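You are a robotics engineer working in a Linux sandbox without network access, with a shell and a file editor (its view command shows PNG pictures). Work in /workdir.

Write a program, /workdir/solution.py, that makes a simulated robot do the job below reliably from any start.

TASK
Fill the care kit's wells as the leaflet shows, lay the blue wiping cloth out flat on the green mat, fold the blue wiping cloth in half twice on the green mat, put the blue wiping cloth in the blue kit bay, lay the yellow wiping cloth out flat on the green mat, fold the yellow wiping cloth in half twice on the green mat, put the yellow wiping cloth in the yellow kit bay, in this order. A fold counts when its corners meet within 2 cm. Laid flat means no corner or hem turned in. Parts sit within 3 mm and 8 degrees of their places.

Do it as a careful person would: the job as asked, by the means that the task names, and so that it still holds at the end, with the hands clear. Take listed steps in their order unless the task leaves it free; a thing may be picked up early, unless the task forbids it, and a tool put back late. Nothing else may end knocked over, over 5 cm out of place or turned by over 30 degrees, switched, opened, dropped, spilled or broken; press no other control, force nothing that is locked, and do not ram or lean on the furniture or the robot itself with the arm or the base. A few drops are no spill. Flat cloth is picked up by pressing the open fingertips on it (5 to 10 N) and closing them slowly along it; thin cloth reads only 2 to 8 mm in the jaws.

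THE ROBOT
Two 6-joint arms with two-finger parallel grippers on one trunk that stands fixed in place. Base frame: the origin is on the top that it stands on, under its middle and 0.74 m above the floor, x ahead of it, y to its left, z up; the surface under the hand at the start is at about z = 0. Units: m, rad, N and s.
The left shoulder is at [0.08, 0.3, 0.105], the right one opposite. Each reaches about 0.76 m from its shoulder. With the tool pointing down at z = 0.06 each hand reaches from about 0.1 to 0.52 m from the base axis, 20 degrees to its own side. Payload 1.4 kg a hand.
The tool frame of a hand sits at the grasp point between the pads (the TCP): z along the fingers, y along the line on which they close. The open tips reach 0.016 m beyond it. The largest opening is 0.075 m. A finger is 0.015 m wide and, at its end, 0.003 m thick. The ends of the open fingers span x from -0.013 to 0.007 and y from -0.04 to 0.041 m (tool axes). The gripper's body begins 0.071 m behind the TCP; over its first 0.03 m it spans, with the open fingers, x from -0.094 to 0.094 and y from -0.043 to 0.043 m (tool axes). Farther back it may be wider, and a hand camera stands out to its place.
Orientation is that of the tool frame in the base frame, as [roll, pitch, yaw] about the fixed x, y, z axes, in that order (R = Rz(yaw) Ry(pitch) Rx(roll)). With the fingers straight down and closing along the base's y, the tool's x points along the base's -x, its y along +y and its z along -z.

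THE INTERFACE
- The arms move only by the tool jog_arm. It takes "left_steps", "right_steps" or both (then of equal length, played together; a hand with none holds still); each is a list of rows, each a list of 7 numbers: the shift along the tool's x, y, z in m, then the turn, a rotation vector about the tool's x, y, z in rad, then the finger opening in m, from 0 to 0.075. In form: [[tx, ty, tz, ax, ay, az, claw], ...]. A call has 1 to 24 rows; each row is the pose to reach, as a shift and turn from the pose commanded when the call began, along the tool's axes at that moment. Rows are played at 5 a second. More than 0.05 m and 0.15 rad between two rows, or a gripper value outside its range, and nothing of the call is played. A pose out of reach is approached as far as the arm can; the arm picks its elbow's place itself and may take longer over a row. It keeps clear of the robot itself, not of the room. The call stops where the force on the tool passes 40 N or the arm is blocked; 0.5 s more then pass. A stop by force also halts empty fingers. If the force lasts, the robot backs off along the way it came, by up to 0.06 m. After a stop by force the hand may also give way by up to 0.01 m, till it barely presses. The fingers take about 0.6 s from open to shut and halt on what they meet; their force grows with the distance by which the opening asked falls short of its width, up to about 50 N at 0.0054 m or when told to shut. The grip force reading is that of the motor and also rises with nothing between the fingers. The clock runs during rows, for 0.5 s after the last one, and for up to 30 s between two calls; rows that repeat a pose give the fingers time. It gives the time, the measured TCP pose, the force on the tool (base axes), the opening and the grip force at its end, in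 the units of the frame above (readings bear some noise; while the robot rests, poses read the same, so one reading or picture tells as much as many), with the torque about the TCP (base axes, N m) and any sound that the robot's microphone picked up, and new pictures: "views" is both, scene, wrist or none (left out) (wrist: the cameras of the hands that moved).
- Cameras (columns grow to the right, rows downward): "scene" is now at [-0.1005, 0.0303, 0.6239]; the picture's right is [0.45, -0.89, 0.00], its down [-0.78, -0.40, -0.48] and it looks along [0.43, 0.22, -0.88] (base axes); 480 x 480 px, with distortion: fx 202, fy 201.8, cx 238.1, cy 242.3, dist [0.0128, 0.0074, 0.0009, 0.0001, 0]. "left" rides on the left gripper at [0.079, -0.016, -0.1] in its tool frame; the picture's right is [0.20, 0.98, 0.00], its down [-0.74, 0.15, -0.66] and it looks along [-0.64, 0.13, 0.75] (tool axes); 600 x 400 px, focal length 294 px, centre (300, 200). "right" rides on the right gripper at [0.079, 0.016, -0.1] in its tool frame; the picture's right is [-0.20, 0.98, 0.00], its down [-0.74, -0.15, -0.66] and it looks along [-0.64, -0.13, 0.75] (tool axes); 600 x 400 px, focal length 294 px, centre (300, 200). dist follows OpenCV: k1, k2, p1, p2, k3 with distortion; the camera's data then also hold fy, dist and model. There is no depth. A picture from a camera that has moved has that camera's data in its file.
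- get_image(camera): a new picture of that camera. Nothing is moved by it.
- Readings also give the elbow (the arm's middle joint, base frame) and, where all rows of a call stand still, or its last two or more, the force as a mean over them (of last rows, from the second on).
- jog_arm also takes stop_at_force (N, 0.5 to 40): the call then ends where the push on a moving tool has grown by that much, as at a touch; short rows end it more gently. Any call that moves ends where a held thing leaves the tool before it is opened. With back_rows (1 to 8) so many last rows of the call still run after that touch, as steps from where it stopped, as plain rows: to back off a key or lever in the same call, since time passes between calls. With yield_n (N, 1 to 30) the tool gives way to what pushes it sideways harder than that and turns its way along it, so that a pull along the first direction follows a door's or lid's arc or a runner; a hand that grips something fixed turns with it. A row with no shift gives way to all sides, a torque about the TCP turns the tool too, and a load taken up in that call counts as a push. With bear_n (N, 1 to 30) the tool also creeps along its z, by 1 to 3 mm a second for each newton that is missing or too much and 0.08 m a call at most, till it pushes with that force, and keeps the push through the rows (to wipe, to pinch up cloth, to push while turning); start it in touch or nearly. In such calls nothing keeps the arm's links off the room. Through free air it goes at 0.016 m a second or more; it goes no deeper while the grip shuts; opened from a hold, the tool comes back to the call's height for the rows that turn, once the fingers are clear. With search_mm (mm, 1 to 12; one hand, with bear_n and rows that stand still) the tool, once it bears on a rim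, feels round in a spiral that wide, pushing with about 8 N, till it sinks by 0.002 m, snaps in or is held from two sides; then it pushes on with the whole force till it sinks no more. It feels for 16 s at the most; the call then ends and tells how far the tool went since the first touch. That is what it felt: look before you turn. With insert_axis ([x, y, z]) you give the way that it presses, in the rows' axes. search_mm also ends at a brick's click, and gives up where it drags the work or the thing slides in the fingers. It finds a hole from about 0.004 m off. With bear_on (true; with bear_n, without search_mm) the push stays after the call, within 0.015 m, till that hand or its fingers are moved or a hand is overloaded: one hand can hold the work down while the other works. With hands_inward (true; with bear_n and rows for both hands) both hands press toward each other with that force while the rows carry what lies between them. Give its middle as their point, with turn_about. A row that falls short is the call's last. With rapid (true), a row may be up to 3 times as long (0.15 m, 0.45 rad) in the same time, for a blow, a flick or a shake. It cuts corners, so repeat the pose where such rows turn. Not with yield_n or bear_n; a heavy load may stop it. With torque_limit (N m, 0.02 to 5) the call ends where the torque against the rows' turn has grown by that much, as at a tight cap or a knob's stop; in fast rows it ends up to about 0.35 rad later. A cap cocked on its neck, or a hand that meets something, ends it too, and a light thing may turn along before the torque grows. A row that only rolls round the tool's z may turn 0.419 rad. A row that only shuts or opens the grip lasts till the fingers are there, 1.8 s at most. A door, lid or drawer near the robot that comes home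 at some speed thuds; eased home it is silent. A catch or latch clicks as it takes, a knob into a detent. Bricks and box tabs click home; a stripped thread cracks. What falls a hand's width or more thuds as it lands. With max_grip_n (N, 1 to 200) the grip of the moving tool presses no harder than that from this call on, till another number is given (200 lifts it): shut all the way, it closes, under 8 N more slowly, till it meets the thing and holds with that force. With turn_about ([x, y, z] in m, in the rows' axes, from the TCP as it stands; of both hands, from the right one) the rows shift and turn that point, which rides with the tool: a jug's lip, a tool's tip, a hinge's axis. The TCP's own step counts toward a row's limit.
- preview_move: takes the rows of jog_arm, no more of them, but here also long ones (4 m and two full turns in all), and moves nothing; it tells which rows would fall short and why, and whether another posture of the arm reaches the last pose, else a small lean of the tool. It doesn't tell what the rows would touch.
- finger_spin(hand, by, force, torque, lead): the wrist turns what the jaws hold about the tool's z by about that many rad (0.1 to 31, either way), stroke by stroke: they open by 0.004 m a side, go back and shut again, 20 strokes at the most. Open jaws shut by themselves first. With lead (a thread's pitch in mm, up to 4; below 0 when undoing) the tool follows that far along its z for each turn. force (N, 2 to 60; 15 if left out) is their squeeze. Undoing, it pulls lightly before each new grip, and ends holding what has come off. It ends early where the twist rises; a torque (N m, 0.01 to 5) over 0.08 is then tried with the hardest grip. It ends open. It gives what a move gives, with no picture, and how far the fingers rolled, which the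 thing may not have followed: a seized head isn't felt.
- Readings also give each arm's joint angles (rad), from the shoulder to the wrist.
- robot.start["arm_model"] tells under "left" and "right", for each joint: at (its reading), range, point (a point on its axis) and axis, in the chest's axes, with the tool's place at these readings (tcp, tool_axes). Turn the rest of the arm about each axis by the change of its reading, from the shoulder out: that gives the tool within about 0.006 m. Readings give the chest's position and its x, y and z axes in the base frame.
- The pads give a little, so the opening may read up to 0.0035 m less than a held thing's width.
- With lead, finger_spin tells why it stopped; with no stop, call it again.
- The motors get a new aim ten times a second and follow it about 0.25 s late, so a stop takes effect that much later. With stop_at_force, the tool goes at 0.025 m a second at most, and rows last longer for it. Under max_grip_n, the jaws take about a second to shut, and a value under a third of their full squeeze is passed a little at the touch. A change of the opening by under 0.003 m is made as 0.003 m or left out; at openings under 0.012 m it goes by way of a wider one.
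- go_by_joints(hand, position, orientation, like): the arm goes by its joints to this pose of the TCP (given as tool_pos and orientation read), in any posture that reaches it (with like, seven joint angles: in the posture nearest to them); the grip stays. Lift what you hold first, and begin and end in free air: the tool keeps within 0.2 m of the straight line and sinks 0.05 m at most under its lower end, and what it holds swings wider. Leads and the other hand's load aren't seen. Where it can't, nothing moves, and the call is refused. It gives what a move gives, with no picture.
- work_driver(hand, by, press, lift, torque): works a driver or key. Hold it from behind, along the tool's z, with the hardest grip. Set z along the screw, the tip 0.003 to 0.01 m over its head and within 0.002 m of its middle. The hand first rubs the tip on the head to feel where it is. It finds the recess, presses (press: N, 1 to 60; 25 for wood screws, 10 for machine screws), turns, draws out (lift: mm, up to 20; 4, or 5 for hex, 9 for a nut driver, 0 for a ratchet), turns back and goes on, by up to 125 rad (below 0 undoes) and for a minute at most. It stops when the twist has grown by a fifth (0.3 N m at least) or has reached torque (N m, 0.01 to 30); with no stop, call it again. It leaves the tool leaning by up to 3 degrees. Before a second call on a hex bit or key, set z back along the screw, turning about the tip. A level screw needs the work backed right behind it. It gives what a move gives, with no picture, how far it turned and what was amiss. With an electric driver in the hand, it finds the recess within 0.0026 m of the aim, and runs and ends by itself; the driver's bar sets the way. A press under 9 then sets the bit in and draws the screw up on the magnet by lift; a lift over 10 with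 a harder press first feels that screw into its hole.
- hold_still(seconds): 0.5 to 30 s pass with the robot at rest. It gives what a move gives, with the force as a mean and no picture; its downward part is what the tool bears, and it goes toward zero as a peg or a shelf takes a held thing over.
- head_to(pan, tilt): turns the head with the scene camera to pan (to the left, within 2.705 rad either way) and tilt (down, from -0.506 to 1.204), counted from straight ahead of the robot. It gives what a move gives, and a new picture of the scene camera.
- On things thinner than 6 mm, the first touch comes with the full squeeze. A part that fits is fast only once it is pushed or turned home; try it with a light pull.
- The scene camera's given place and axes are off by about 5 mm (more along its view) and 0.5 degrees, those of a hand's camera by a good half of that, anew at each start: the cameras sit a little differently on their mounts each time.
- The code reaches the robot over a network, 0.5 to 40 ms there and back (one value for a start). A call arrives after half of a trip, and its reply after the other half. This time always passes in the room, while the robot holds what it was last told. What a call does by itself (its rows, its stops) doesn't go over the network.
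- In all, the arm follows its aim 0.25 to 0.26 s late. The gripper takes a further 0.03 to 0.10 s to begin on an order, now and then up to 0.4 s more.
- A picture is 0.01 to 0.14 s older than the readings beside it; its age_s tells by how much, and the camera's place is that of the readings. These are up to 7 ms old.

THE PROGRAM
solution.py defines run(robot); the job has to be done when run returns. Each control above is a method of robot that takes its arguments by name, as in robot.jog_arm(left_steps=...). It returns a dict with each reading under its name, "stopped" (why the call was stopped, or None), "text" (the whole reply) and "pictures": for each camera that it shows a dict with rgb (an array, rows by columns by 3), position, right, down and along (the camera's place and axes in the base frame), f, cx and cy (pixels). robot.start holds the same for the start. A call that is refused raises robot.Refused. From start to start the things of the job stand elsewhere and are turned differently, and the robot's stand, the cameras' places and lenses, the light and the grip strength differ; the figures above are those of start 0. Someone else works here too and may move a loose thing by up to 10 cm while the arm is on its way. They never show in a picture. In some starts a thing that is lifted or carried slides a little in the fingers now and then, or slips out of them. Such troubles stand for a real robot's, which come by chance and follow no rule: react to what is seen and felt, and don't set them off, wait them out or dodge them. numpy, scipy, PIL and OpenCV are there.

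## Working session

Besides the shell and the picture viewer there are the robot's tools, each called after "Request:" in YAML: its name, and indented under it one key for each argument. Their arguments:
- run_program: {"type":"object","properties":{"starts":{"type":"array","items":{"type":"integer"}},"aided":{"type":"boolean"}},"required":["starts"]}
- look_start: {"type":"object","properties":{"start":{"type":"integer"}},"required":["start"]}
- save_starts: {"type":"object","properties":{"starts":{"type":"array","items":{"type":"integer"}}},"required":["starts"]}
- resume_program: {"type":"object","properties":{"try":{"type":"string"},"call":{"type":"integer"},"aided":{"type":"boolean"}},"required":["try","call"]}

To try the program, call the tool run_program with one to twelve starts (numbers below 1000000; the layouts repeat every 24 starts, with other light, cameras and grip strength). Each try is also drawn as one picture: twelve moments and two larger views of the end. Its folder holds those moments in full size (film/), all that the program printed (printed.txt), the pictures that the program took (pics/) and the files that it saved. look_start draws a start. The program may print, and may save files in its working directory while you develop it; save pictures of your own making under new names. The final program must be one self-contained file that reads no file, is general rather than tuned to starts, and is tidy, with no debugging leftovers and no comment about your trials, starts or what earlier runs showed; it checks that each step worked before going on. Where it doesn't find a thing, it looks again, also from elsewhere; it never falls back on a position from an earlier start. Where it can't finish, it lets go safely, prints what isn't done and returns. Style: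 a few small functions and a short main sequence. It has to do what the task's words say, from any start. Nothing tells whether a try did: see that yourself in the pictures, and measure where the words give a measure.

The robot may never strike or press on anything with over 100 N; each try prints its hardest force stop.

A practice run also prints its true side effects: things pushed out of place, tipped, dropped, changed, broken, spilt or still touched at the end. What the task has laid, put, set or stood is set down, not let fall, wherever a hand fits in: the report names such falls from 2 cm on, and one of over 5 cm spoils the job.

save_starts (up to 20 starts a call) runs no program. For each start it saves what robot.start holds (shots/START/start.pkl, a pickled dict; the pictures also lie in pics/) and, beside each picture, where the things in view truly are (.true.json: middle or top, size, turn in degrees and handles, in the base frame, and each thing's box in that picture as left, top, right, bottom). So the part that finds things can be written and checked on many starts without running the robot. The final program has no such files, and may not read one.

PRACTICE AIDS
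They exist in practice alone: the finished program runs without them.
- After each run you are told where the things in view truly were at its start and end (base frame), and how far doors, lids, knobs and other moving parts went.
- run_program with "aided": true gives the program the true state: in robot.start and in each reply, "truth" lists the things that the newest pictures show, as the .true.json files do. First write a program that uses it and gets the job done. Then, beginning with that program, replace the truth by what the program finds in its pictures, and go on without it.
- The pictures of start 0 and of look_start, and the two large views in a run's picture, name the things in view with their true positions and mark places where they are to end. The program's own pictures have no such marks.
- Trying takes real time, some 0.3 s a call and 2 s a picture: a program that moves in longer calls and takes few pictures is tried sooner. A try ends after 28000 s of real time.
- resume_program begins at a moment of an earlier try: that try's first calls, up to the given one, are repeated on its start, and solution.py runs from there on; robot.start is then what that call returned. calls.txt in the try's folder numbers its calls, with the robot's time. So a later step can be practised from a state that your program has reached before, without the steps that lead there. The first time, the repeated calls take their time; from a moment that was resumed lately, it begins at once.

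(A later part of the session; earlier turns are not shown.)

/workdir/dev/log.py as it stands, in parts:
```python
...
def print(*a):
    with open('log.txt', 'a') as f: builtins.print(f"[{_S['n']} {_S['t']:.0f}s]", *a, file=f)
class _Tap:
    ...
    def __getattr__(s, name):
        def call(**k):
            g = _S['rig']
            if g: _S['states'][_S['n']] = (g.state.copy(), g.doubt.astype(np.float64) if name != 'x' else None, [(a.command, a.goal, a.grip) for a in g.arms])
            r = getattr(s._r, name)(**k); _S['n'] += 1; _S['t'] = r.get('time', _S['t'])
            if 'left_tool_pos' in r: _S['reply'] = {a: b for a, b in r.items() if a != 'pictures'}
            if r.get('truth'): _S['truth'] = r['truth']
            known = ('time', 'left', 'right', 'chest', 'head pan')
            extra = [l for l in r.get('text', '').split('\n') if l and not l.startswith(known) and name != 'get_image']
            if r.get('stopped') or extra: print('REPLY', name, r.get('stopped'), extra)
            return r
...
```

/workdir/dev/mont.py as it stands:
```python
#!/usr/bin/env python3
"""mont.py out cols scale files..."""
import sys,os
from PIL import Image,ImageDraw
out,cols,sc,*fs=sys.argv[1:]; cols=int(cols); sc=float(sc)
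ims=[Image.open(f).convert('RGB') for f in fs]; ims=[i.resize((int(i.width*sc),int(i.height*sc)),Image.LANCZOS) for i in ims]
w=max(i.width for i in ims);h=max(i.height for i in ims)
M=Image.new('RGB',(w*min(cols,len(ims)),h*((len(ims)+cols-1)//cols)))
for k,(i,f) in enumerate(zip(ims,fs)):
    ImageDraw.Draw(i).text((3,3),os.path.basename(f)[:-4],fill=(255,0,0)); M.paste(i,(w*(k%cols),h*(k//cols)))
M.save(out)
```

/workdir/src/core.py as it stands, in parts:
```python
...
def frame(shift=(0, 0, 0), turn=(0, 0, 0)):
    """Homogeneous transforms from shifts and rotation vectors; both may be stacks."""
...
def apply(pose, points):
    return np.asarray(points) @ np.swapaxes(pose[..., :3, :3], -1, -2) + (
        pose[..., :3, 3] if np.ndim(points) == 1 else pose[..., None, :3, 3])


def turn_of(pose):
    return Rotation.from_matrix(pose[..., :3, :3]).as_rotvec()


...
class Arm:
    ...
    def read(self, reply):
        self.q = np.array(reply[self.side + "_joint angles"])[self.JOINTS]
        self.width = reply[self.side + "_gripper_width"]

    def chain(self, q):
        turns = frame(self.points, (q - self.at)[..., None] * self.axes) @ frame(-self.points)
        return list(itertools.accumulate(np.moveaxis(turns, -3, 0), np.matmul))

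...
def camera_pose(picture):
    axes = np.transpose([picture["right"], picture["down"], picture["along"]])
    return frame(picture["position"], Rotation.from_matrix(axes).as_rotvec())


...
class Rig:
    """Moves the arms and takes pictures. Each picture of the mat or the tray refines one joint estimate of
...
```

Request:
run_program:
  starts: [2,5]
  aided: true

```text
start 2: the program ran to its end; ended at 359 s after 259 calls; force stops 4, the hardest at 44 N; side effects: none; picture: runs/009_start2/film.png
truly, at the start (base frame, m): cleaner bottle middle [0.204, 0.364, 0.057], turned 71.0 degrees; defoamer bottle middle [0.223, 0.172, 0.045], turned 60.0 degrees; test strip tube middle [0.339, 0.27, 0.039], turned 78.0 degrees; grease pot middle [0.37, 0.348, 0.024], turned 75.0 degrees; drain stopper middle [0.359, 0.182, 0.022], turned 93.0 degrees; fuse case middle [0.237, 0.248, 0.025], turned 101.0 degrees; hand brush middle [0.324, 0.1, 0.024], turned 107.0 degrees; wiping cloth middle [0.378, -0.049, 0.019], its own corners [[0.423, -0.158, 0.024], [0.366, -0.081, 0.001], [0.276, 0.072, 0.003], [0.41, -0.138, 0.039]], 25% lying open; green mat top [0.335, 0.25, 0.002], turned 90.0 degrees; blue kit bay top [0.412, 0.555, 0.004], turned 90.0 degrees; wiping cloth middle [0.166, -0.065, 0.016], its own corners [[0.281, -0.098, 0.003], [0.185, -0.076, 0.001], [0.16, 0.085, 0.011], [0.046, -0.073, 0.003]], 30% lying open; yellow kit bay top [0.218, 0.555, 0.004], turned 90.0 degrees; care kit tray middle [0.315, 0.597, 0.012], turned 90.0 degrees
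truly, at the end (base frame, m): cleaner bottle middle [0.152, 0.696, 0.059], turned 81.0 degrees; defoamer bottle middle [0.21, 0.697, 0.047], turned 120.0 degrees; test strip tube middle [0.262, 0.696, 0.041], turned -125.0 degrees; grease pot middle [0.321, 0.696, 0.026], turned 95.0 degrees; drain stopper middle [0.386, 0.696, 0.024], turned 164.0 degrees; fuse case middle [0.418, 0.361, 0.014], turned 61.0 degrees; hand brush middle [0.317, 0.099, 0.024], turned 113.0 degrees; wiping cloth middle [0.377, -0.049, 0.019], its own corners [[0.423, -0.158, 0.024], [0.366, -0.081, 0.001], [0.276, 0.072, 0.004], [0.41, -0.138, 0.039]], 25% lying open; green mat top [0.335, 0.25, 0.002], turned 90.0 degrees; blue kit bay top [0.412, 0.555, 0.004], turned 90.0 degrees; wiping cloth middle [0.166, -0.065, 0.016], its own corners [[0.281, -0.098, 0.003], [0.185, -0.076, 0.001], [0.16, 0.085, 0.011], [0.046, -0.073, 0.003]], 30% lying open; care kit tray middle [0.315, 0.596, 0.012], turned 90.0 degrees; leaflet middle [-0.049, 0.674, 0.133], turned 88.0 degrees

start 5: the program ran to its end; ended at 382 s after 263 calls; force stops 5, the hardest at 43 N; side effects: none; picture: runs/009_start5/film.png
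truly, at the start (base frame, m): defoamer bottle middle [0.2, 0.185, 0.045], turned 78.0 degrees; test strip tube middle [0.28, 0.306, 0.039], turned 89.0 degrees; grease pot middle [0.379, 0.391, 0.024], turned 97.0 degrees; drain stopper middle [0.392, 0.202, 0.022], turned 77.0 degrees; fuse case middle [0.355, 0.277, 0.025], turned 87.0 degrees; hand brush middle [0.359, 0.117, 0.024], turned 73.0 degrees; wiping cloth middle [0.378, -0.049, 0.019], its own corners [[0.423, -0.158, 0.024], [0.366, -0.081, 0.001], [0.276, 0.072, 0.003], [0.41, -0.138, 0.039]], 25% lying open; green mat top [0.335, 0.25, 0.002], turned 90.0 degrees; blue kit bay top [0.412, 0.555, 0.004], turned 90.0 degrees; wiping cloth middle [0.166, -0.065, 0.016], its own corners [[0.281, -0.098, 0.003], [0.185, -0.076, 0.001], [0.16, 0.085, 0.011], [0.046, -0.073, 0.003]], 30% lying open; yellow kit bay top [0.218, 0.555, 0.004], turned 90.0 degrees; care kit tray middle [0.315, 0.597, 0.012], turned 90.0 degrees
truly, at the end (base frame, m): cleaner bottle middle [0.153, 0.697, 0.059], turned 128.0 degrees; defoamer bottle middle [0.211, 0.698, 0.047], turned -173.0 degrees; test strip tube middle [0.263, 0.697, 0.041], turned 179.0 degrees; grease pot middle [0.321, 0.697, 0.026], turned 117.0 degrees; drain stopper middle [0.386, 0.697, 0.024], turned 138.0 degrees; fuse case middle [0.44, 0.698, 0.027], turned 90.0 degrees; hand brush middle [0.361, 0.152, 0.024], turned 69.0 degrees; wiping cloth middle [0.378, -0.049, 0.019], its own corners [[0.423, -0.158, 0.024], [0.366, -0.081, 0.001], [0.276, 0.072, 0.003], [0.41, -0.138, 0.039]], 25% lying open; green mat top [0.335, 0.25, 0.002], turned 90.0 degrees; blue kit bay top [0.412, 0.556, 0.004], turned 90.0 degrees; wiping cloth middle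 [0.166, -0.065, 0.016], its own corners [[0.281, -0.098, 0.003], [0.185, -0.076, 0.001], [0.16, 0.085, 0.011], [0.046, -0.073, 0.003]], 30% lying open; yellow kit bay top [0.218, 0.556, 0.004], turned 90.0 degrees; care kit tray middle [0.315, 0.597, 0.012], turned 90.0 degrees; leaflet middle [-0.006, 0.65, 0.133], turned 89.0 degrees
```

```bash
cd /workdir; cat runs/009_start2/log.txt | cut -c1-300 | head -150
```

```text
[11 17s] survey missing []
[11 17s] PLAN cleaner bottle [0.2086 0.3659] [((70.0), (12.0)), ((80.0), (12.0))]
[17 24s]  took 0.0412 vs truth [-0.   1.2 -0.2] tilt 0.7/1
[19 29s]  held v 6 slid [ 0. -0.  0.] [-0.  0. -0.] 0.28 shot [ 0.1 -0.2 -0.2] [-0.   0.  -0.1] vs truth [0.  1.1 0.4] tilt 1.0/2
[20 30s]     foot [ 0.6 -0.6 17.8] [0.5 0.6] [1.1, 5.1, 0.7] 0.0412
[21 30s]     foot [-0.2 -0.5 18.8] [-0.1  0.4] [1.2, 2.0, -1.1] 0.0412
[22 31s]     foot [-0.7 -1.6 20.5] [-0.   0.3] [0.6, 1.8, -1.1] 0.0412
[23 32s]     foot [-0.2 -1.6 21.2] [-0.   0.4] [0.5, -1.0, -1.9] 0.0412
[24 33s]     foot [-1.3  0.5 22.5] [ 0.2 -0.3] [1.7, 4.7, -0.9] 0.0412
[25 33s]     foot [ 0.5  0.5 21.8] [-0.3 -0.2] [-0.6, -1.8, -2.2] 0.0412
[26 34s]     foot [ 0.8  1.  13. ] [-0.3 -0.2] [-0.8, 1.4, -0.9] 0.0412
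[27 35s]     foot [ 0.2  0.3 -0.3] [-0.1  0. ] [0.3, 1.4, 2.7] 0.0412
[28 36s]     foot [ 0.4  0.5 -0.1] [-0.2 -0. ] [0.0, 0.1, 1.0] 0.0412
[29 37s]     foot [0.3 0.5 0.1] [-0.2 -0.1] [0.1, -0.4, -0.7] 0.0491
[30 39s]     foot [-0.4  0.1 71.3] [-0.2 -0.3] [-0.7, -3.6, -1.4] 0.0491
[35 46s] survey missing []
[35 46s] PLAN defoamer bottle [0.2272 0.1735] [((-30.0), (4.0)), ((30.0), (4.0))]
[42 57s]  took 0.0308 vs truth [ 1.2 -0.2 -0.5] tilt 0.8/1
[45 64s]  held v 11 slid [-0.  0.  0.] [ 0. -0.  0.] 0.4 shot [ 0.2 -0.1 -0.1] [ 0. -0. -0.] vs truth [ 0.9 -0.  -0.5] tilt 0.3/0
[46 65s]     foot [ 0.1 -1.6 20. ] [ 0.1 -0. ] [1.1, 4.1, 1.2] 0.0308
[47 66s]     foot [-0.7 -0.8 21.6] [ 0.1 -0.1] [-0.9, -2.0, -1.9] 0.0308
[48 67s]     foot [-0.6  1.  22.2] [-0.1  0.1] [-2.3, -6.8, -2.1] 0.0308
[49 67s]     foot [ 0.9  2.2 21.8] [-0.1 -0.2] [1.8, 3.0, 1.4] 0.0308
[50 68s]     foot [ 0.  -0.7 17.9] [0.1 0.3] [2.1, 5.1, 0.7] 0.0308
[51 69s]     foot [-0.4 -1.5 20.3] [0.2 0.5] [-1.2, -2.0, -1.0] 0.0308
[52 70s]     foot [-0.3  0.7 21.3] [0.  0.1] [0.1, -1.4, -1.6] 0.0308
[53 70s]     foot [ 0.7  1.  12.3] [-0.1 -0.2] [2.5, 4.4, 0.4] 0.0308
[54 72s]     foot [-0.3 -0.  -0.6] [0.  0.1] [0.5, 2.8, 4.3] 0.0308
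[55 72s]     foot [-0.2  0.3  0.2] [-0.1 -0.1] [1.1, 2.3, 2.3] 0.0308
[56 73s]     foot [-0.2  0.6 -0.4] [-0.  -0.1] [-0.6, 0.7, -0.1] 0.0389
[57 75s]     foot [-0.1  1.7 60.5] [-0.8 -2.3] [2.5, 5.8, 1.9] 0.0389
[60 80s] survey missing []
[60 80s] PLAN test strip tube [0.3418 0.2713] [((-30.0), (40.0)), ((130.0), (40.0))]
[67 92s]  took 0.0265 vs truth [ 1.7 -1.1 -0. ] tilt 0.6/0
[70 100s]  held v 15 slid [ 0. -0.  0.] [-0. -0.  0.] 0.33 shot [ 0.1 -0.   0. ] [-0.  0. -0.] vs truth [-1.2  0.8  0.2] tilt 0.4/1
[71 101s]     foot [ 0.4 -1.5 22.2] [-0.3  0.2] [1.1, 1.4, -0.5] 0.0263
[72 102s]     foot [-0.4 -1.1 20.3] [0.  0.3] [-1.6, -2.2, -2.3] 0.0263
[73 102s]     foot [ 1.   0.9 20.6] [ 0.1 -0.4] [3.3, 4.0, 0.6] 0.0263
[74 103s]     foot [-2.5 -0.6 21.1] [0.4 0.3] [3.9, 2.5, 0.6] 0.0263
[75 104s]     foot [ 0.1  1.7 21.6] [-0.1 -0.2] [3.6, 2.4, 1.0] 0.0263
[76 105s]     foot [-0.8  0.8 20.8] [ 0.1 -0. ] [4.9, 3.4, 0.8] 0.0263
[77 105s]     foot [-0.2 -1.3 19.6] [0.2 0.2] [0.4, 0.3, -0.4] 0.0263
[78 106s]     foot [ 1.  -0.2 12.7] [ 0.  -0.3] [-3.6, -2.5, -1.6] 0.0263
[79 108s]     foot [ 0.2 -0.2  0.8] [ 0.  -0.3] [0.0, -0.6, 0.9] 0.0263
[80 108s]     foot [ 0.2 -0.1  2.2] [-0.  -0.4] [3.0, 2.9, 0.5] 0.0263
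[81 109s]     foot [0.6 0.5 1.2] [-0.1 -0.4] [0.6, 0.8, -0.1] 0.0344
[82 110s]     foot [-0.8 -0.4 38.9] [0.3 0. ] [-3.6, -2.5, -2.1] 0.0344
[85 115s] survey missing []
[85 115s] PLAN grease pot [0.3729 0.3483] [((10.0), (12.0)), ((30.0), (12.0))]
[93 126s]  took 0.0466 vs truth [0.9 1.5 0.2] tilt 0.1/0
[95 130s]  held v 19 slid [ 0.  0. -0.] [-0. -0. -0.] 0.29 shot [-0.   0.2 -0.1] [0. 0. 0.] vs truth [1.2 0.8 1.2] tilt 0.2/1
[96 131s]     foot [-1.9 -1.  20.6] [0.3 0.1] [0.9, 1.3, -0.1] 0.0466
[97 132s]     foot [-2.1 -1.2 19.9] [0.4 0.2] [-0.9, -1.5, -0.2] 0.0466
[98 133s]     foot [ 0.7  0.5 21. ] [-0.2  0. ] [-3.5, -5.6, -2.3] 0.0466
[99 133s]     foot [-0.1  0.6 21.7] [-0. -0.] [3.8, 5.6, 0.8] 0.0466
[100 134s]     foot [ 0.9  0.3 21.5] [-0.1 -0.1] [1.7, 1.3, -0.1] 0.0466
[101 135s]     foot [ 0.1 -0.5 21.2] [0.1 0.1] [-0.7, -1.7, -0.9] 0.0466
[102 136s]     foot [ 0.9 -0.7 21.4] [-0.1  0.1] [4.1, 4.8, 0.8] 0.0466
[103 136s]     foot [ 0.3  0.6 10.7] [-0.1  0.1] [0.7, 2.0, -0.2] 0.0466
[104 138s]     foot [ 0.1  0.7 -0.1] [ 0.  -0.1] [1.2, 2.3, 3.4] 0.0466
[105 138s]     foot [0.2 0.8 0.6] [-0.  -0.1] [0.1, -1.0, 0.8] 0.0466
[106 139s]     foot [0.4 1.2 0.4] [-0.1 -0.2] [1.2, 0.6, 0.5] 0.0547
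[107 140s]     foot [ 1.1  1.4 41.1] [-0.2 -0.4] [-1.4, -2.9, -0.4] 0.0547
[110 146s] survey missing []
[110 146s] PLAN drain stopper [0.3614 0.1812] [((-30.0), (20.0)), ((40.0), (20.0))]
[120 160s]  took 0.0382 vs truth [ 1.9 -0.4  0.2] tilt 0.1/0
[123 167s]  held v 23 slid [ 0.  -0.2  1.9] [ 0.1  0.2 -0. ] 0.17 shot [-0.4  0.4 -0.4] [0.1 0.1 0. ] vs truth [ 1.5  1.3 -1.6] tilt 0.7/1
[124 168s]     foot [-2.5  0.1 18.3] [0.3 0.3] [5.3, 5.8, 1.4] 0.0382
[125 169s]     foot [-0.1 -1.1 19.6] [0.2 0.2] [0.9, 1.2, -0.5] 0.0382
[126 169s]     foot [ 1.3 -0.6 21.6] [ 0.1 -0.1] [4.8, 5.2, 1.0] 0.0382
[127 170s]     foot [-0.8 -0.9 20.3] [0.3 0.3] [-5.1, -4.8, -2.5] 0.0382
[128 171s]     foot [ 0.4  2.1 23.3] [-0.1 -0.3] [-3.0, -4.4, -1.5] 0.0382
[129 172s]     foot [-0.1 -0.7 19.3] [0. 0.] [1.2, 1.2, 1.4] 0.0382
[130 172s]     foot [-0.4 -1.  20.7] [0. 0.] [2.1, 2.1, -0.1] 0.0382
[131 173s]     foot [-0.1  1.7 14.8] [-0.3 -0.1] [4.6, 6.6, 1.0] 0.0382
[132 174s]     foot [ 0.2  2.2 -1.7] [-0.4 -0.3] [4.5, 4.4, 1.2] 0.0382
[133 175s]     foot [ 0.2  2.1 -2.5] [-0.3 -0.3] [2.0, 2.0, 1.2] 0.0382
[134 176s]     foot [ 1.3  1.7 -2.1] [-0.4 -0.3] [0.7, 0.1, 0.4] 0.0463
[135 177s]     foot [ 0.9  0.9 35.9] [-0.4 -0.5] [-4.0, -5.1, -2.9] 0.0463
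[138 183s] survey missing []
[138 183s] PLAN fuse case [0.24   0.2478] None
[138 183s] PLAN fuse case [0.24   0.2478] [((95.0), (0.0)), ((63.0), (0.0))]
[144 191s]  took 0.023 vs truth [0.9 2.2 0.2] tilt 0.4/1 yaw 101/101.0
[146 194s]  held v 27 slid [0. 0. 0.] [ 0. -0. -0.] 0.34 shot [ 0.1 -0.4 -0.2] [-0.1  0.  -0.1] vs truth [ 1.6  1.7 -1. ] tilt 0.2/1 yaw 63/63.0
[146 194s] fuse case: a move leads out of reach
[147 195s]     foot [ -73.3 -346.1   27.8] [-0.2 -0. ] [0.1, -0.3, -0.7] 0.023
[148 196s]     foot [ -73.6 -345.7   27.7] [-0.1 -0.1] [-0.7, 0.6, -0.4] 0.0311
[149 197s]     foot [ -73.3 -345.5   64.5] [ 0.3 -0. ] [-3.0, -0.7, -1.1] 0.0311
[152 201s] survey missing []
[152 201s] PLAN fuse case [0.3911 0.3388] [((59.0), (32.0)), ((90.0), (32.0))]
[162 217s] fuse case: the jaws closed to 0.0 m
[169 227s] survey missing []
[169 227s] PLAN fuse case [0.4078 0.3455] [((61.0), (32.0)), ((90.0), (32.0))]
[180 244s] fuse case: the jaws closed to 0.0 m
[187 254s] survey missing []
[187 254s] PLAN fuse case [0.4151 0.3522] [((61.0), (32.0)), ((90.0), (32.0))]
[198 270s] fuse case: the jaws closed to 0.0 m
[205 281s] survey missing []
[205 281s] PLAN hand brush [0.327 0.098] None
[205 281s] PLAN hand brush [0.327 0.098] [((16.0), (0.0)), ((-27.0), (0.0))]
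[214 292s] REPLY jog_arm stopped in row 1 (left hand): the force on the tool passed its limit at 44 N (the readings are from after the stop); the commanded pose is now the measured one ['stops so far: 1, the hardest at 44 N', 'stopped in row 1 (left hand): the force on the tool passed its limit at 4
[214 292s] hand brush: stopped in row 1 (left hand): the force on the tool passed its limit at 44 N (the readings are from after the stop); the commanded pose is now the measured one
[215 293s] REPLY jog_arm None ['stops so far: 1, the hardest at 44 N']
[216 294s] REPLY jog_arm None ['stops so far: 1, the hardest at 44 N']
[217 296s] REPLY jog_arm None ['stops so far: 1, the hardest at 44 N']
[218 297s] REPLY jog_arm None ['stops so far: 1, the hardest at 44 N']
[219 301s] REPLY jog_arm None ['stops so far: 1, the hardest at 44 N']
[220 301s] survey missing []
[220 301s] PLAN hand brush [0.3251 0.0926] None
[220 301s] PLAN hand brush [0.3251 0.0926] [((22.0), (0.0)), ((-27.0), (0.0))]
[221 305s] REPLY jog_arm None ['stops so far: 1, the hardest at 44 N']
[222 308s] REPLY jog_arm None ['stops so far: 1, the hardest at 44 N']
[224 309s] REPLY jog_arm None ['stops so far: 1, the hardest at 44 N']
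[225 310s] REPLY jog_arm None ['stops so far: 1, the hardest at 44 N']
[226 311s] REPLY jog_arm None ['stops so far: 1, the hardest at 44 N']
[227 312s] REPLY jog_arm stopped in row 1 (left hand): the force on the tool passed its limit at 41 N (the readings are from after the stop); the commanded pose is now the measured one ['stops so far: 2, the hardest at 44 N', 'stopped in row 1 (left hand): the force on the tool passed its limit at 4
[227 312s] hand brush: stopped in row 1 (left hand): the force on the tool passed its limit at 41 N (the readings are from after the stop); the commanded pose is now the measured one
[228 312s] REPLY jog_arm None ['stops so far: 2, the hardest at 44 N']
[229 314s] REPLY jog_arm None ['stops so far: 2, the hardest at 44 N']
[230 315s] REPLY jog_arm None ['stops so far: 2, the hardest at 44 N']
[231 316s] REPLY jog_arm None ['stops so far: 2, the hardest at 44 N']
[232 321s] REPLY jog_arm None ['stops so far: 2, the hardest at 44 N']
[233 321s] survey missing []
[233 321s] PLAN hand brush [0.3242 0.0923] None
[233 321s] PLAN hand brush [0.3242 0.0923] [((20.0), (0.0)), ((-27.0), (0.0))]
[234 324s] REPLY jog_arm None ['stops so far: 2, the hardest at 44 N']
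[235 328s] REPLY jog_arm None ['stops so far: 2, the hardest at 44 N']
[237 329s] REPLY jog_arm None ['stops so far: 2, the hardest at 44 N']
[238 329s] REPLY jog_arm None ['stops so far: 2, the hardest at 44 N']
[239 330s] REPLY jog_arm None ['stops so far: 2, the hardest at 44 N']
[240 331s] REPLY jog_arm stopped in row 1 (left hand): the force on the tool passed its limit at 41 N (the readings are from after the stop); the commanded pose is now the measured one ['stops so far: 3, the hardest at 44 N', 'stopped in row 1 (left hand): the force on the tool passed its limit at 4
[240 331s] hand brush: stopped in row 1 (left hand): the force on the tool passed its limit at 41 N (the readings are from after the stop); the commanded pose is now the measured one
[241 332s] REPLY jog_arm None ['stops so far: 3, the hardest at 44 N']
[242 333s] REPLY jog_arm None ['stops so far: 3, the hardest at 44 N']
[243 334s] REPLY jog_arm None ['stops so far: 3, the hardest at 44 N']
[244 335s] REPLY jog_arm None ['stops so far: 3, the hardest at 44 N']
[245 340s] REPLY jog_arm None ['stops so far: 3, the hardest at 44 N']
[246 340s] survey missing []
[246 340s] PLAN hand brush [0.3238 0.0932] None
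[246 340s] PLAN hand brush [0.3238 0.0932] [((19.0), (0.0)), ((-27.0), (0.0))]
[247 343s] REPLY jog_arm None ['stops so far: 3, the hardest at 44 N']
[248 346s] REPLY jog_arm None ['stops so far: 3, the hardest at 44 N']
[250 348s] REPLY jog_arm None ['stops so far: 3, the hardest at 44 N']
[251 348s] REPLY jog_arm None ['stops so far: 3, the hardest at 44 N']
[252 349s] REPLY jog_arm None ['stops so far: 3, the hardest at 44 N']
[253 350s] REPLY jog_arm stopped in row 1 (left hand): the force on the tool passed its limit at 41 N (the readings are from after the stop); the commanded pose is now the measured one ['stops so far: 4, the hardest at 44 N', 'stopped in row 1 (left hand): the force on the tool passed its limit at 4
[253 350s] hand brush: stopped in row 1 (left hand): the force on the tool passed its limit at 41 N (the readings are from after the stop); the commanded pose is now the measured one
[254 351s] REPLY jog_arm None ['stops so far: 4, the hardest at 44 N']
[255 352s] REPLY jog_arm None ['stops so far: 4, the hardest at 44 N']
[256 353s] REPLY jog_arm None ['stops so far: 4, the hardest at 44 N']
```

```bash
cd /workdir && sed -i "s/known = ('time', 'left', 'right', 'chest', 'head pan')/known = ('time', 'left', 'right', 'chest', 'head pan', 'stops so far', 'stopped in')/" dev/log.py; grep -v "foot\|stops so far: ., the hardest at .. N'\]$\|missing \[\]" runs/009_start5/log.txt | cut -c1-200 | head -70; grep -h leaflet -A0 shots/5/pics/*.true.json | head -0; python3 -c "
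import json
for i in range(24):
  print(i,[ (o['centre'],o['yaw']) for c in ('scene',) for o in json.load(open(f'shots/{i}/pics/000_{c}.true.json'))['things'] if o['name']=='leaflet'],end='; ')"
```

```text
[11 17s] PLAN cleaner bottle [0.2086 0.3853] [((80.0), (12.0)), ((80.0), (12.0))]
[17 24s]  took 0.0414 vs truth [0.3 1.  0. ] tilt 0.8/1
[19 28s]  held v 6 slid [-0.  0.  0.] [-0.  0. -0.] 0.16 shot [ 0.2 -0.1 -0.4] [-0.  0. -0.] vs truth [0.2 1.8 0.6] tilt 1.1/1
[36 47s] PLAN defoamer bottle [0.199  0.1901] [((20.0), (44.0)), ((130.0), (44.0))]
[41 55s]  took 0.0306 vs truth [2.8 1.5 0.4] tilt 0.7/0
[44 62s]  held v 11 slid [ 0.1  0.2 -2.3] [-0.   1.1  0. ] 0.32 shot [-0.3  0.4 -0.4] [-0.1  0.1  0.1] vs truth [-0.2  1.2  2.3] tilt 1.5/1
[53 86s] REPLY jog_arm None ['the left tool went since the first touch: [-0.0002, 0.0, -0.0001]']
[56 88s] REPLY jog_arm stopped in row 2 (left hand): the force on the tool passed its limit at 40 N (the readings are from after the stop); the commanded pose is now the measured one ['stops so far: 1
[56 88s] defoamer bottle: stopped in row 2 (left hand): the force on the tool passed its limit at 40 N (the readings are from after the stop); the commanded pose is now the measured one
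[70 107s] survey missing ['defoamer bottle']
[70 107s] defoamer bottle: it is not to be seen
[84 124s] survey missing ['defoamer bottle']
[84 124s] defoamer bottle: it is not to be seen
[98 140s] survey missing ['defoamer bottle']
[98 140s] defoamer bottle: it is not to be seen
[104 147s] PLAN test strip tube [0.2783 0.3116] [((40.0), (40.0)), ((130.0), (40.0))]
[113 159s]  took 0.0264 vs truth [ 1.2  1.8 -0. ] tilt 0.7/1
[115 164s]  held v 30 slid [0. 0. 0.] [ 0. -0. -0.] 0.33 shot [-0.7  0.1  0.1] [-0.   0.   0.1] vs truth [-0.5  1.3  0.1] tilt 0.7/1
[130 178s] PLAN grease pot [0.3765 0.3972] [((20.0), (12.0)), ((40.0), (12.0))]
[137 189s]  took 0.0462 vs truth [0.8 1.3 0.3] tilt 0.2/0
[139 194s]  held v 34 slid [ 0. -0.  0.] [-0.  0. -0.] 0.28 shot [-0.1 -0.9 -0.2] [-0.   0.1 -0.2] vs truth [0.1 0.7 1.5] tilt 0.7/1
[154 210s] PLAN drain stopper [0.3919 0.2062] [((-20.0), (20.0)), ((40.0), (20.0))]
[163 223s]  took 0.0384 vs truth [ 2.  -0.2 -0.3] tilt 0.1/0
[166 230s]  held v 38 slid [0.2 0.  1.7] [-0.   0.7 -0. ] 0.08 shot [ 0.2  0.8 -0.1] [ 0.1 -0.   0.1] vs truth [ 1.7  1.3 -1.2] tilt 1.1/1
[181 246s] PLAN fuse case [0.3531 0.2818] [((89.0), (32.0)), ((90.0), (32.0))]
[188 255s]  took 0.0231 vs truth [-0.   1.8  0.5] tilt 0.0/0 yaw 87/87.0
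[190 260s]  held v 42 slid [-0.  0. -0.] [-0.  0. -0.] 0.31 shot [-0.5 -0.8 -0.4] [-0.   0.1 -0.1] vs truth [0.1 2.  0.5] tilt 0.5/1 yaw 90/90.0
[206 294s] PLAN hand brush [0.3579 0.1208] None
[206 294s] PLAN hand brush [0.3579 0.1208] [((-17.0), (0.0)), ((-27.0), (0.0))]
[215 308s] REPLY jog_arm stopped in row 1 (left hand): the force on the tool passed its limit at 41 N (the readings are from after the stop); the commanded pose is now the measured one ['stops so far:
[215 308s] hand brush: stopped in row 1 (left hand): the force on the tool passed its limit at 41 N (the readings are from after the stop); the commanded pose is now the measured one
[221 318s] PLAN hand brush [0.3595 0.1307] None
[221 318s] PLAN hand brush [0.3595 0.1307] [((-16.0), (0.0)), ((-27.0), (0.0))]
[229 330s] REPLY jog_arm stopped in row 1 (left hand): the force on the tool passed its limit at 41 N (the readings are from after the stop); the commanded pose is now the measured one ['stops so far:
[229 330s] hand brush: stopped in row 1 (left hand): the force on the tool passed its limit at 41 N (the readings are from after the stop); the commanded pose is now the measured one
[235 340s] PLAN hand brush [0.3606 0.1382] None
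[235 340s] PLAN hand brush [0.3606 0.1382] [((-14.0), (0.0)), ((-27.0), (0.0))]
[243 352s] REPLY jog_arm stopped in row 1 (left hand): the force on the tool passed its limit at 42 N (the readings are from after the stop); the commanded pose is now the measured one ['stops so far:
[243 352s] hand brush: stopped in row 1 (left hand): the force on the tool passed its limit at 42 N (the readings are from after the stop); the commanded pose is now the measured one
[249 362s] PLAN hand brush [0.3599 0.1455] None
[249 362s] PLAN hand brush [0.3599 0.1455] [((-13.0), (0.0)), ((-27.0), (0.0))]
[257 375s] REPLY jog_arm stopped in row 1 (left hand): the force on the tool passed its limit at 43 N (the readings are from after the stop); the commanded pose is now the measured one ['stops so far:
[257 375s] hand brush: stopped in row 1 (left hand): the force on the tool passed its limit at 43 N (the readings are from after the stop); the commanded pose is now the measured one
[263 382s] END real 628 cpu 9 pics 52
0 []; 1 []; 2 []; 3 []; 4 []; 5 []; 6 [([-0.051, 0.698, 0.133], 81.0)]; 7 []; 8 []; 9 []; 10 []; 11 []; 12 []; 13 []; 14 []; 15 []; 16 []; 17 []; 18 []; 19 []; 20 []; 21 []; 22 []; 23 []; 
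```

View /workdir/runs/009_start5/film.png

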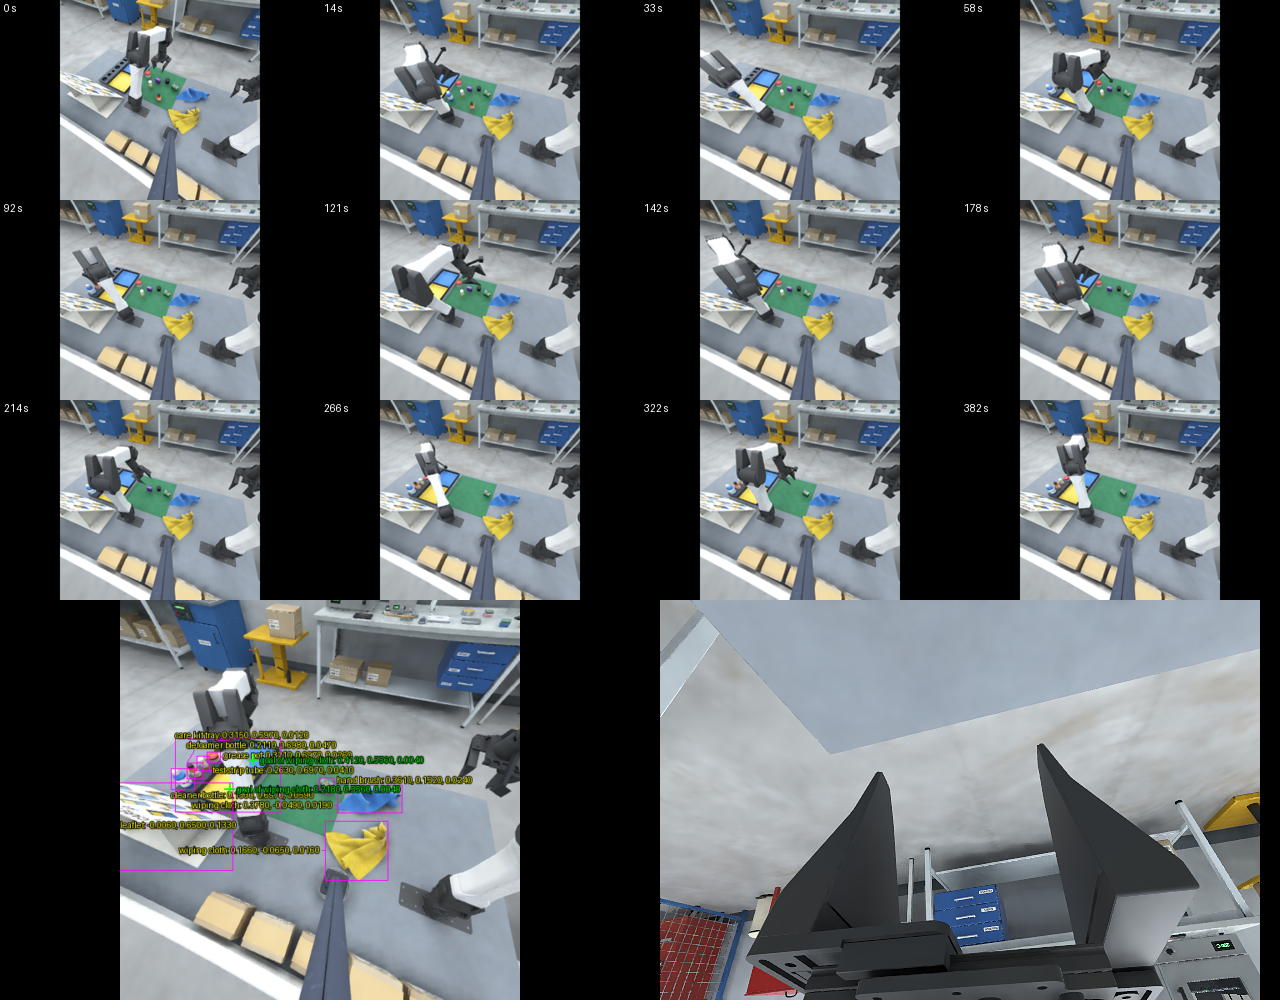

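```bash
cd /workdir && awk -F'[][ ]' '($2>=44 && $2<=60) || ($2>=190 && $2<=203)' runs/009_start5/log.txt | grep -v "stops so far: ., the hardest at .. N'\]$" | cut -c1-150; dev/mont.py tmp/a.png 3 1 runs/009_start5/pics/000_scene.png $(ls runs/009_start5/pics/*left.png | sed -n '2,6p;9,11p')
```

```text
[44 62s]  held v 11 slid [ 0.1  0.2 -2.3] [-0.   1.1  0. ] 0.32 shot [-0.3  0.4 -0.4] [-0.1  0.1  0.1] vs truth [-0.2  1.2  2.3] tilt 1.5/1
[45 63s]     foot [ 4.   0.2 22.1] [-0.4 -0.1] [1.6, 1.2, 0.3] 0.0306
[46 63s]     foot [ 1.2  0.5 21.8] [-0.1  0. ] [2.2, 2.5, -0.1] 0.0306
[47 64s]     foot [-2.2 -0.9 20. ] [0.1 0.3] [0.7, 0.6, -1.7] 0.0306
[48 65s]     foot [-1.2 -1.  20.1] [0.2 0.3] [3.0, 3.5, -0.7] 0.0306
[49 66s]     foot [-1.8 -0.6 20.6] [0.4 0.2] [0.2, -0.3, 0.3] 0.0306
[50 66s]     foot [-1.   0.4 20.4] [0.1 0.1] [-0.4, 0.7, -2.5] 0.0306
[51 67s]     foot [ 0.3 -0.3 20.9] [0.1 0.1] [-1.1, -0.4, -1.8] 0.0306
[52 68s]     foot [ 0.1  0.4 16.2] [-0.  -0.3] [0.9, 0.7, -0.1] 0.0306
[53 86s] REPLY jog_arm None ['the left tool went since the first touch: [-0.0002, 0.0, -0.0001]']
[53 86s]     foot [-2.   2.3  1.5] [ 1.  -1.8] [3.4, -0.8, 8.5] 0.0306
[54 87s]     foot [-2.2  2.5  1. ] [ 0.7 -2. ] [-1.0, -4.6, 8.8] 0.0306
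[55 88s]     foot [-2.2  2.3  1.1] [ 0.5 -2.2] [-2.0, -5.9, 4.8] 0.0306
[56 88s] REPLY jog_arm stopped in row 2 (left hand): the force on the tool passed its limit at 40 N (the readings are from after the stop); the comman
[56 88s]     foot [-2.7  2.1 -9.6] [ 1.2 -1.5] [0.0, 0.6, 0.7] 0.0384
[56 88s] defoamer bottle: stopped in row 2 (left hand): the force on the tool passed its limit at 40 N (the readings are from after the stop); the com
[57 89s]     foot [-2.8  2.2 -9.7] [ 1.2 -1.5] [-0.3, -0.8, -0.3] 0.0384
[190 260s]  held v 42 slid [-0.  0. -0.] [-0.  0. -0.] 0.31 shot [-0.5 -0.8 -0.4] [-0.   0.1 -0.1] vs truth [0.1 2.  0.5] tilt 0.5/1 yaw 90/90.0
[191 261s]     foot [ 2.4 -0.2 19.3] [-0.1 -0. ] [4.0, 3.3, 1.6] 0.0231
[192 262s]     foot [-2.1  0.5 19.1] [0.3 0.2] [-5.1, -3.8, -2.3] 0.0231
[193 262s]     foot [-1.2 -0.4 24.8] [0.2 0.1] [-2.4, -2.3, -0.9] 0.0231
[194 263s]     foot [-1.4  0.9 20.8] [-0.  0.] [5.9, 5.7, 0.7] 0.0231
[195 264s]     foot [-0.1 -1.6 19.5] [0.2 0.3] [0.0, 0.1, 0.3] 0.0231
[196 265s]     foot [-0.3  1.3 19.9] [-0.2 -0.1] [-5.2, -4.6, -2.8] 0.0231
[197 265s]     foot [ 2.5 -1.3 23. ] [-0.4 -0.1] [3.0, 3.1, 0.3] 0.0231
[198 266s]     foot [ 0.8  1.6 17.8] [-0.4 -0.4] [2.2, 1.5, -0.1] 0.0231
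[199 285s]     foot [2.5 1.5 0.1] [-0.7 -3.9] [-3.1, -3.3, 6.8] 0.0231
[200 286s]     foot [1.5 2.4 0.1] [-0.7 -3.9] [-0.4, -0.1, 8.0] 0.0231
[201 286s]     foot [0.5 3.  0.2] [-0.6 -3.8] [-0.1, -1.6, 7.4] 0.0231
[202 287s]     foot [4.1 4.2 0.7] [-1.2 -4.2] [-1.7, -2.3, 7.3] 0.0312
[203 289s]     foot [ 2.3 -5.9  8.1] [ 0.2 -0.6] [-5.8, -4.2, -0.4] 0.0312
```

View /workdir/tmp/a.png

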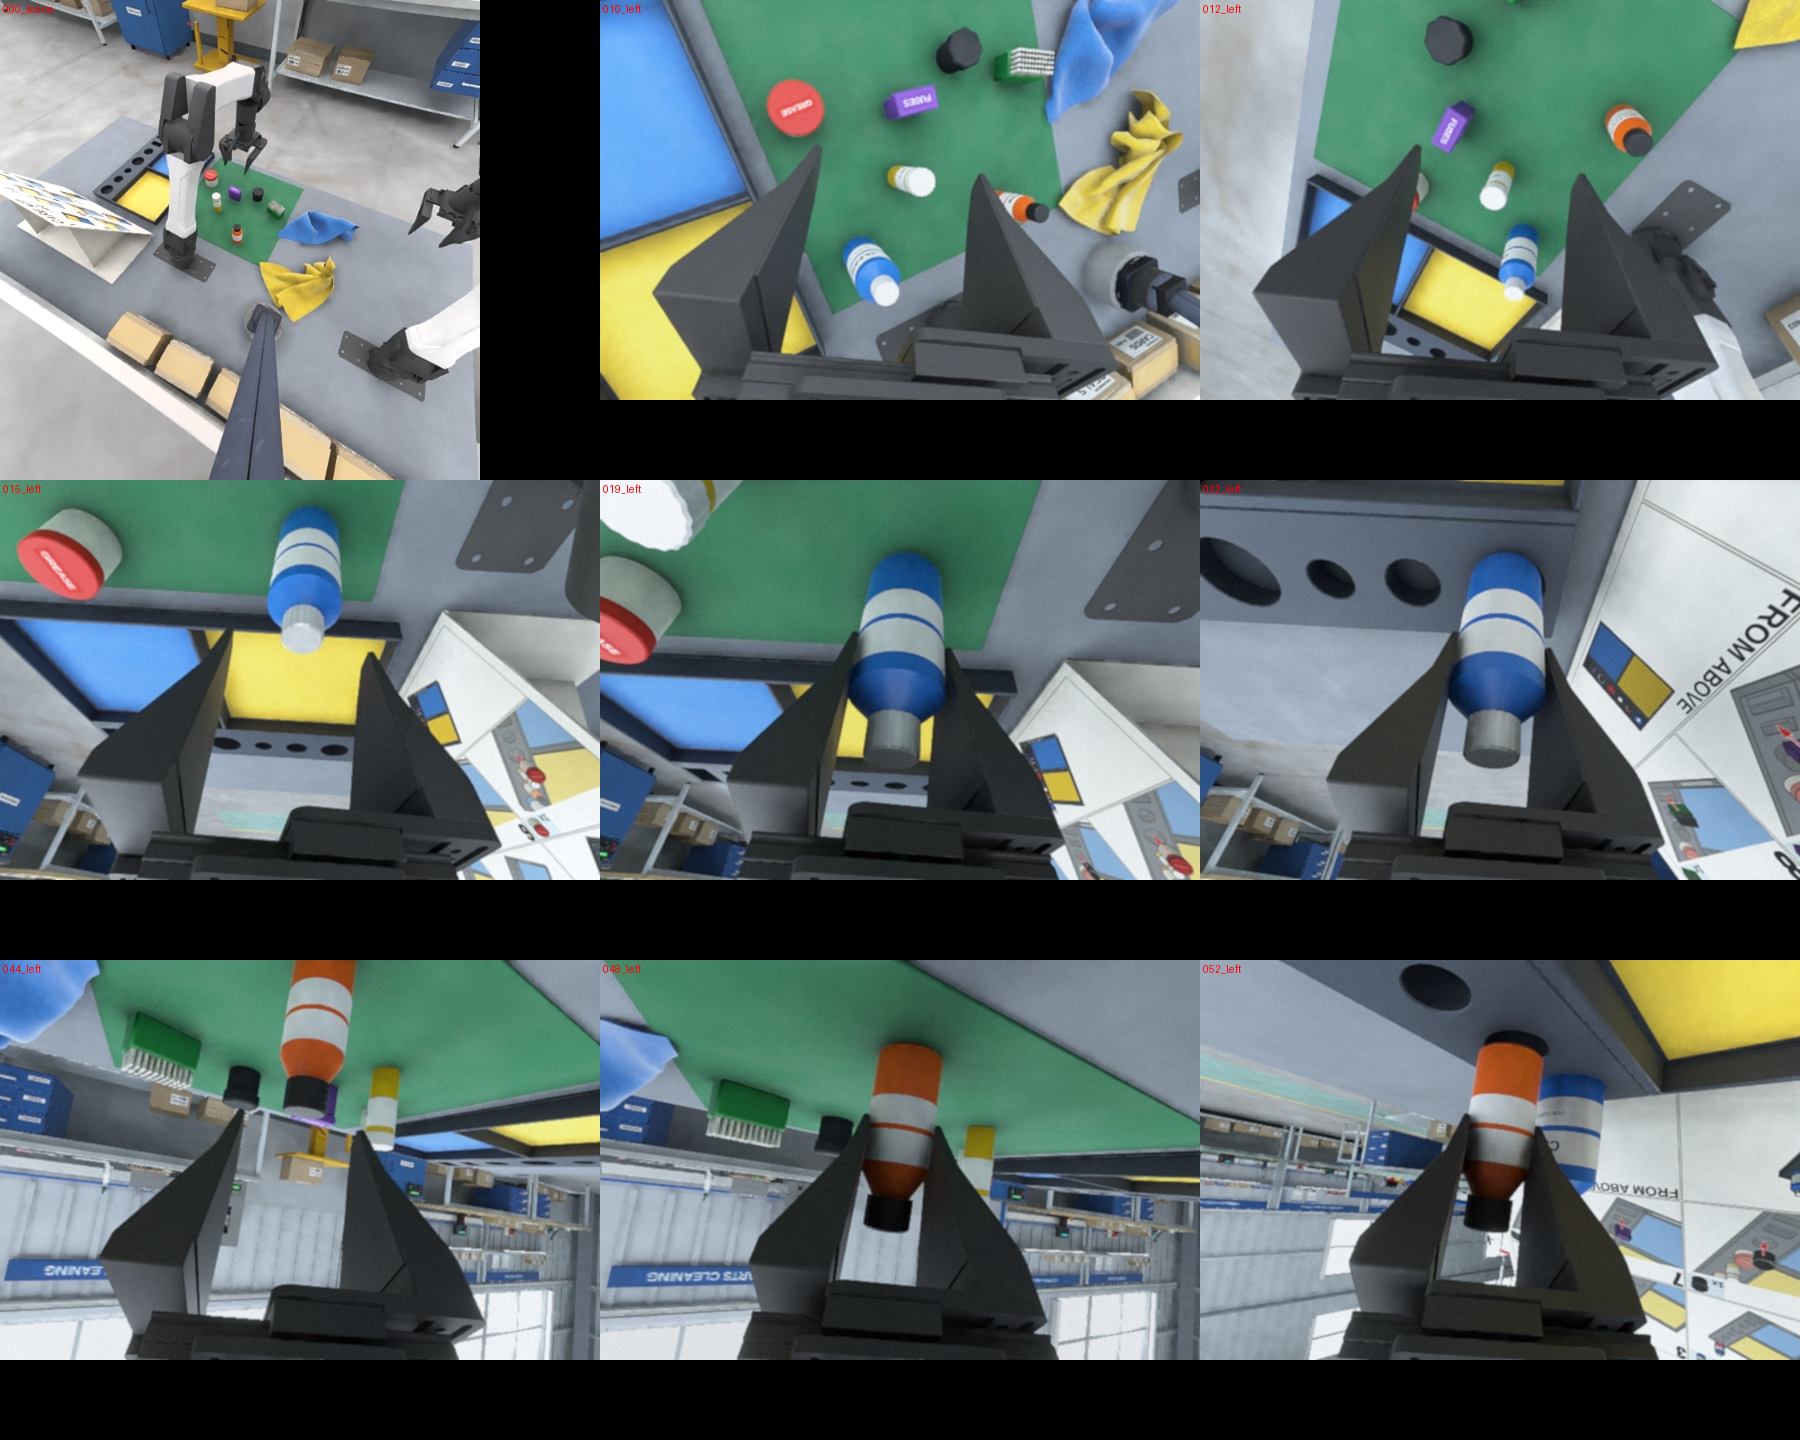

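```bash
cd /workdir && cat > /tmp/t4.py <<'E'
import sys,time,pickle,json
exec(open('src/core.py').read()+open('src/parts.py').read())
np.set_printoptions(suppress=True,linewidth=200,precision=2)
for s in (0,2,13):
    log=pickle.load(open(f'runs/005_start{s}/log.pkl','rb'))
    class R: start=log[0]
    rig=Rig(R); A=[];B=[];C=[];E=[];TQ=[]
    for r in log:
        if r.get('hand')!='left': continue
        a=rig.left; a.read(r); fk=a.chain(a.q)[-1]@a.tool
        T=frame(r['left_tool_pos'],Rotation.from_euler('xyz',r['left_orientation']).as_rotvec())
        c=camera_pose(r['pictures']['left'])@np.linalg.inv(a.mount)
        d=lambda X,Y:np.r_[(X-Y)[:3,3],turn_of(X@np.linalg.inv(Y))]*1000
        A.append(d(fk,T));B.append(d(fk,c));C.append(d(T,c))
        L=a.chain(a.q); ax=np.array([l[:3,:3]@x for l,x in zip(L,a.axes)]); P=np.array([apply(l,p) for l,p in zip(L,a.points)])
        TQ.append(np.cross(ax,T[:3,3]-P)@r['left_ft_force']+ax@r['left_ft_torque']); E.append(r['qcmd'][a.JOINTS]-a.q)
    print('fk-T',np.std(A,0),'fk-c',np.std(B,0),'T-c',np.std(C,0))
    E=np.array(E);TQ=np.array(TQ)
    print(' E mean',E.mean(0)*1000,'std',E.std(0)*1000,'kp',np.array([np.polyfit(E[:,j],TQ[:,j],1)[0] for j in range(6)]),'corr',np.array([np.corrcoef(E[:,j],TQ[:,j])[0,1] for j in range(6)]))
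print(E*1000)
E
python3 /tmp/t4.py
```

```text
fk-T [0.17 0.17 0.28 0.73 1.1  0.83] fk-c [0.81 0.72 0.36 0.74 0.8  0.54] T-c [0.75 0.68 0.2  0.61 0.71 0.67]
 E mean [-0.18  1.15 -2.39  0.22  0.79  0.73] std [2.6  5.26 8.11 5.86 4.58 4.09] kp [-63.6    6.49  10.1  -57.73   3.98  -5.85] corr [-0.4   0.11  0.12 -0.63  0.11 -0.22]
fk-T [0.28 0.24 0.34 1.31 1.27 1.29] fk-c [0.53 0.58 0.58 1.16 1.13 0.73] T-c [0.46 0.48 0.36 0.9  0.82 0.87]
 E mean [ 0.41  2.35 -1.42 -0.3   0.5   0.3 ] std [3.51 5.72 8.02 4.71 4.2  4.6 ] kp [-23.09   9.12 -32.43  32.56  -1.58  -0.27] corr [-0.37  0.11 -0.3   0.21 -0.07 -0.02]
fk-T [0.26 0.21 0.23 0.99 0.85 1.14] fk-c [0.63 0.71 0.56 1.69 1.66 1.48] T-c [0.63 0.7  0.59 1.48 1.49 1.07]
 E mean [-0.02 -0.12  0.02  0.35  1.33  1.08] std [3.24 4.6  5.09 4.06 4.04 3.69] kp [  3.32  11.94  -6.05 -29.18  -5.09  -7.02] corr [ 0.06  0.19 -0.07 -0.33 -0.25 -0.43]
[[ -4.84  -5.36   7.94   1.8   -5.73   0.86]
 [ -0.81   5.48  -3.48  -3.84   1.77  -5.74]
 [  3.95   0.25  -3.08  -0.04   2.45  -0.12]
 [ -2.09   3.83  -6.94   1.39   3.85   5.05]
 [ -3.75   2.57  -2.11  -1.22   3.71   5.39]
 [  3.5   -4.6    3.78   2.34   4.4   -3.52]
 [ -4.39   1.02   1.82  -5.05   4.03  -6.42]
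 [  1.23   5.9   -8.16   4.17  -2.67   1.59]
 [  0.28   2.66  -0.26  -1.68   4.99   2.06]
 [ -0.47 -12.83   6.04   1.24  -2.91   4.93]
 [ -4.23  -0.56  -0.94   4.99  -3.13  -0.06]
 [  3.25   3.18   3.86  -4.01   1.55   0.11]
 [  2.21   3.54  -1.46   1.96  -5.04  -3.34]
 [  4.47  -0.32  -6.52   5.38   5.76   6.36]
 [  2.77  -0.19  10.44  -8.88   5.42   6.03]
 [  1.95   3.37   4.86  -4.93   9.06   4.22]
 [ -2.27  -6.81   3.28  -0.91  -4.92  -0.67]
 [ -3.66  -0.09  -4.17   6.6    1.89   0.49]
 [ -2.67   1.98  -5.97   1.94  -0.27   3.9 ]
 [  5.27  -5.43   1.52   5.8    2.32   0.47]]
```

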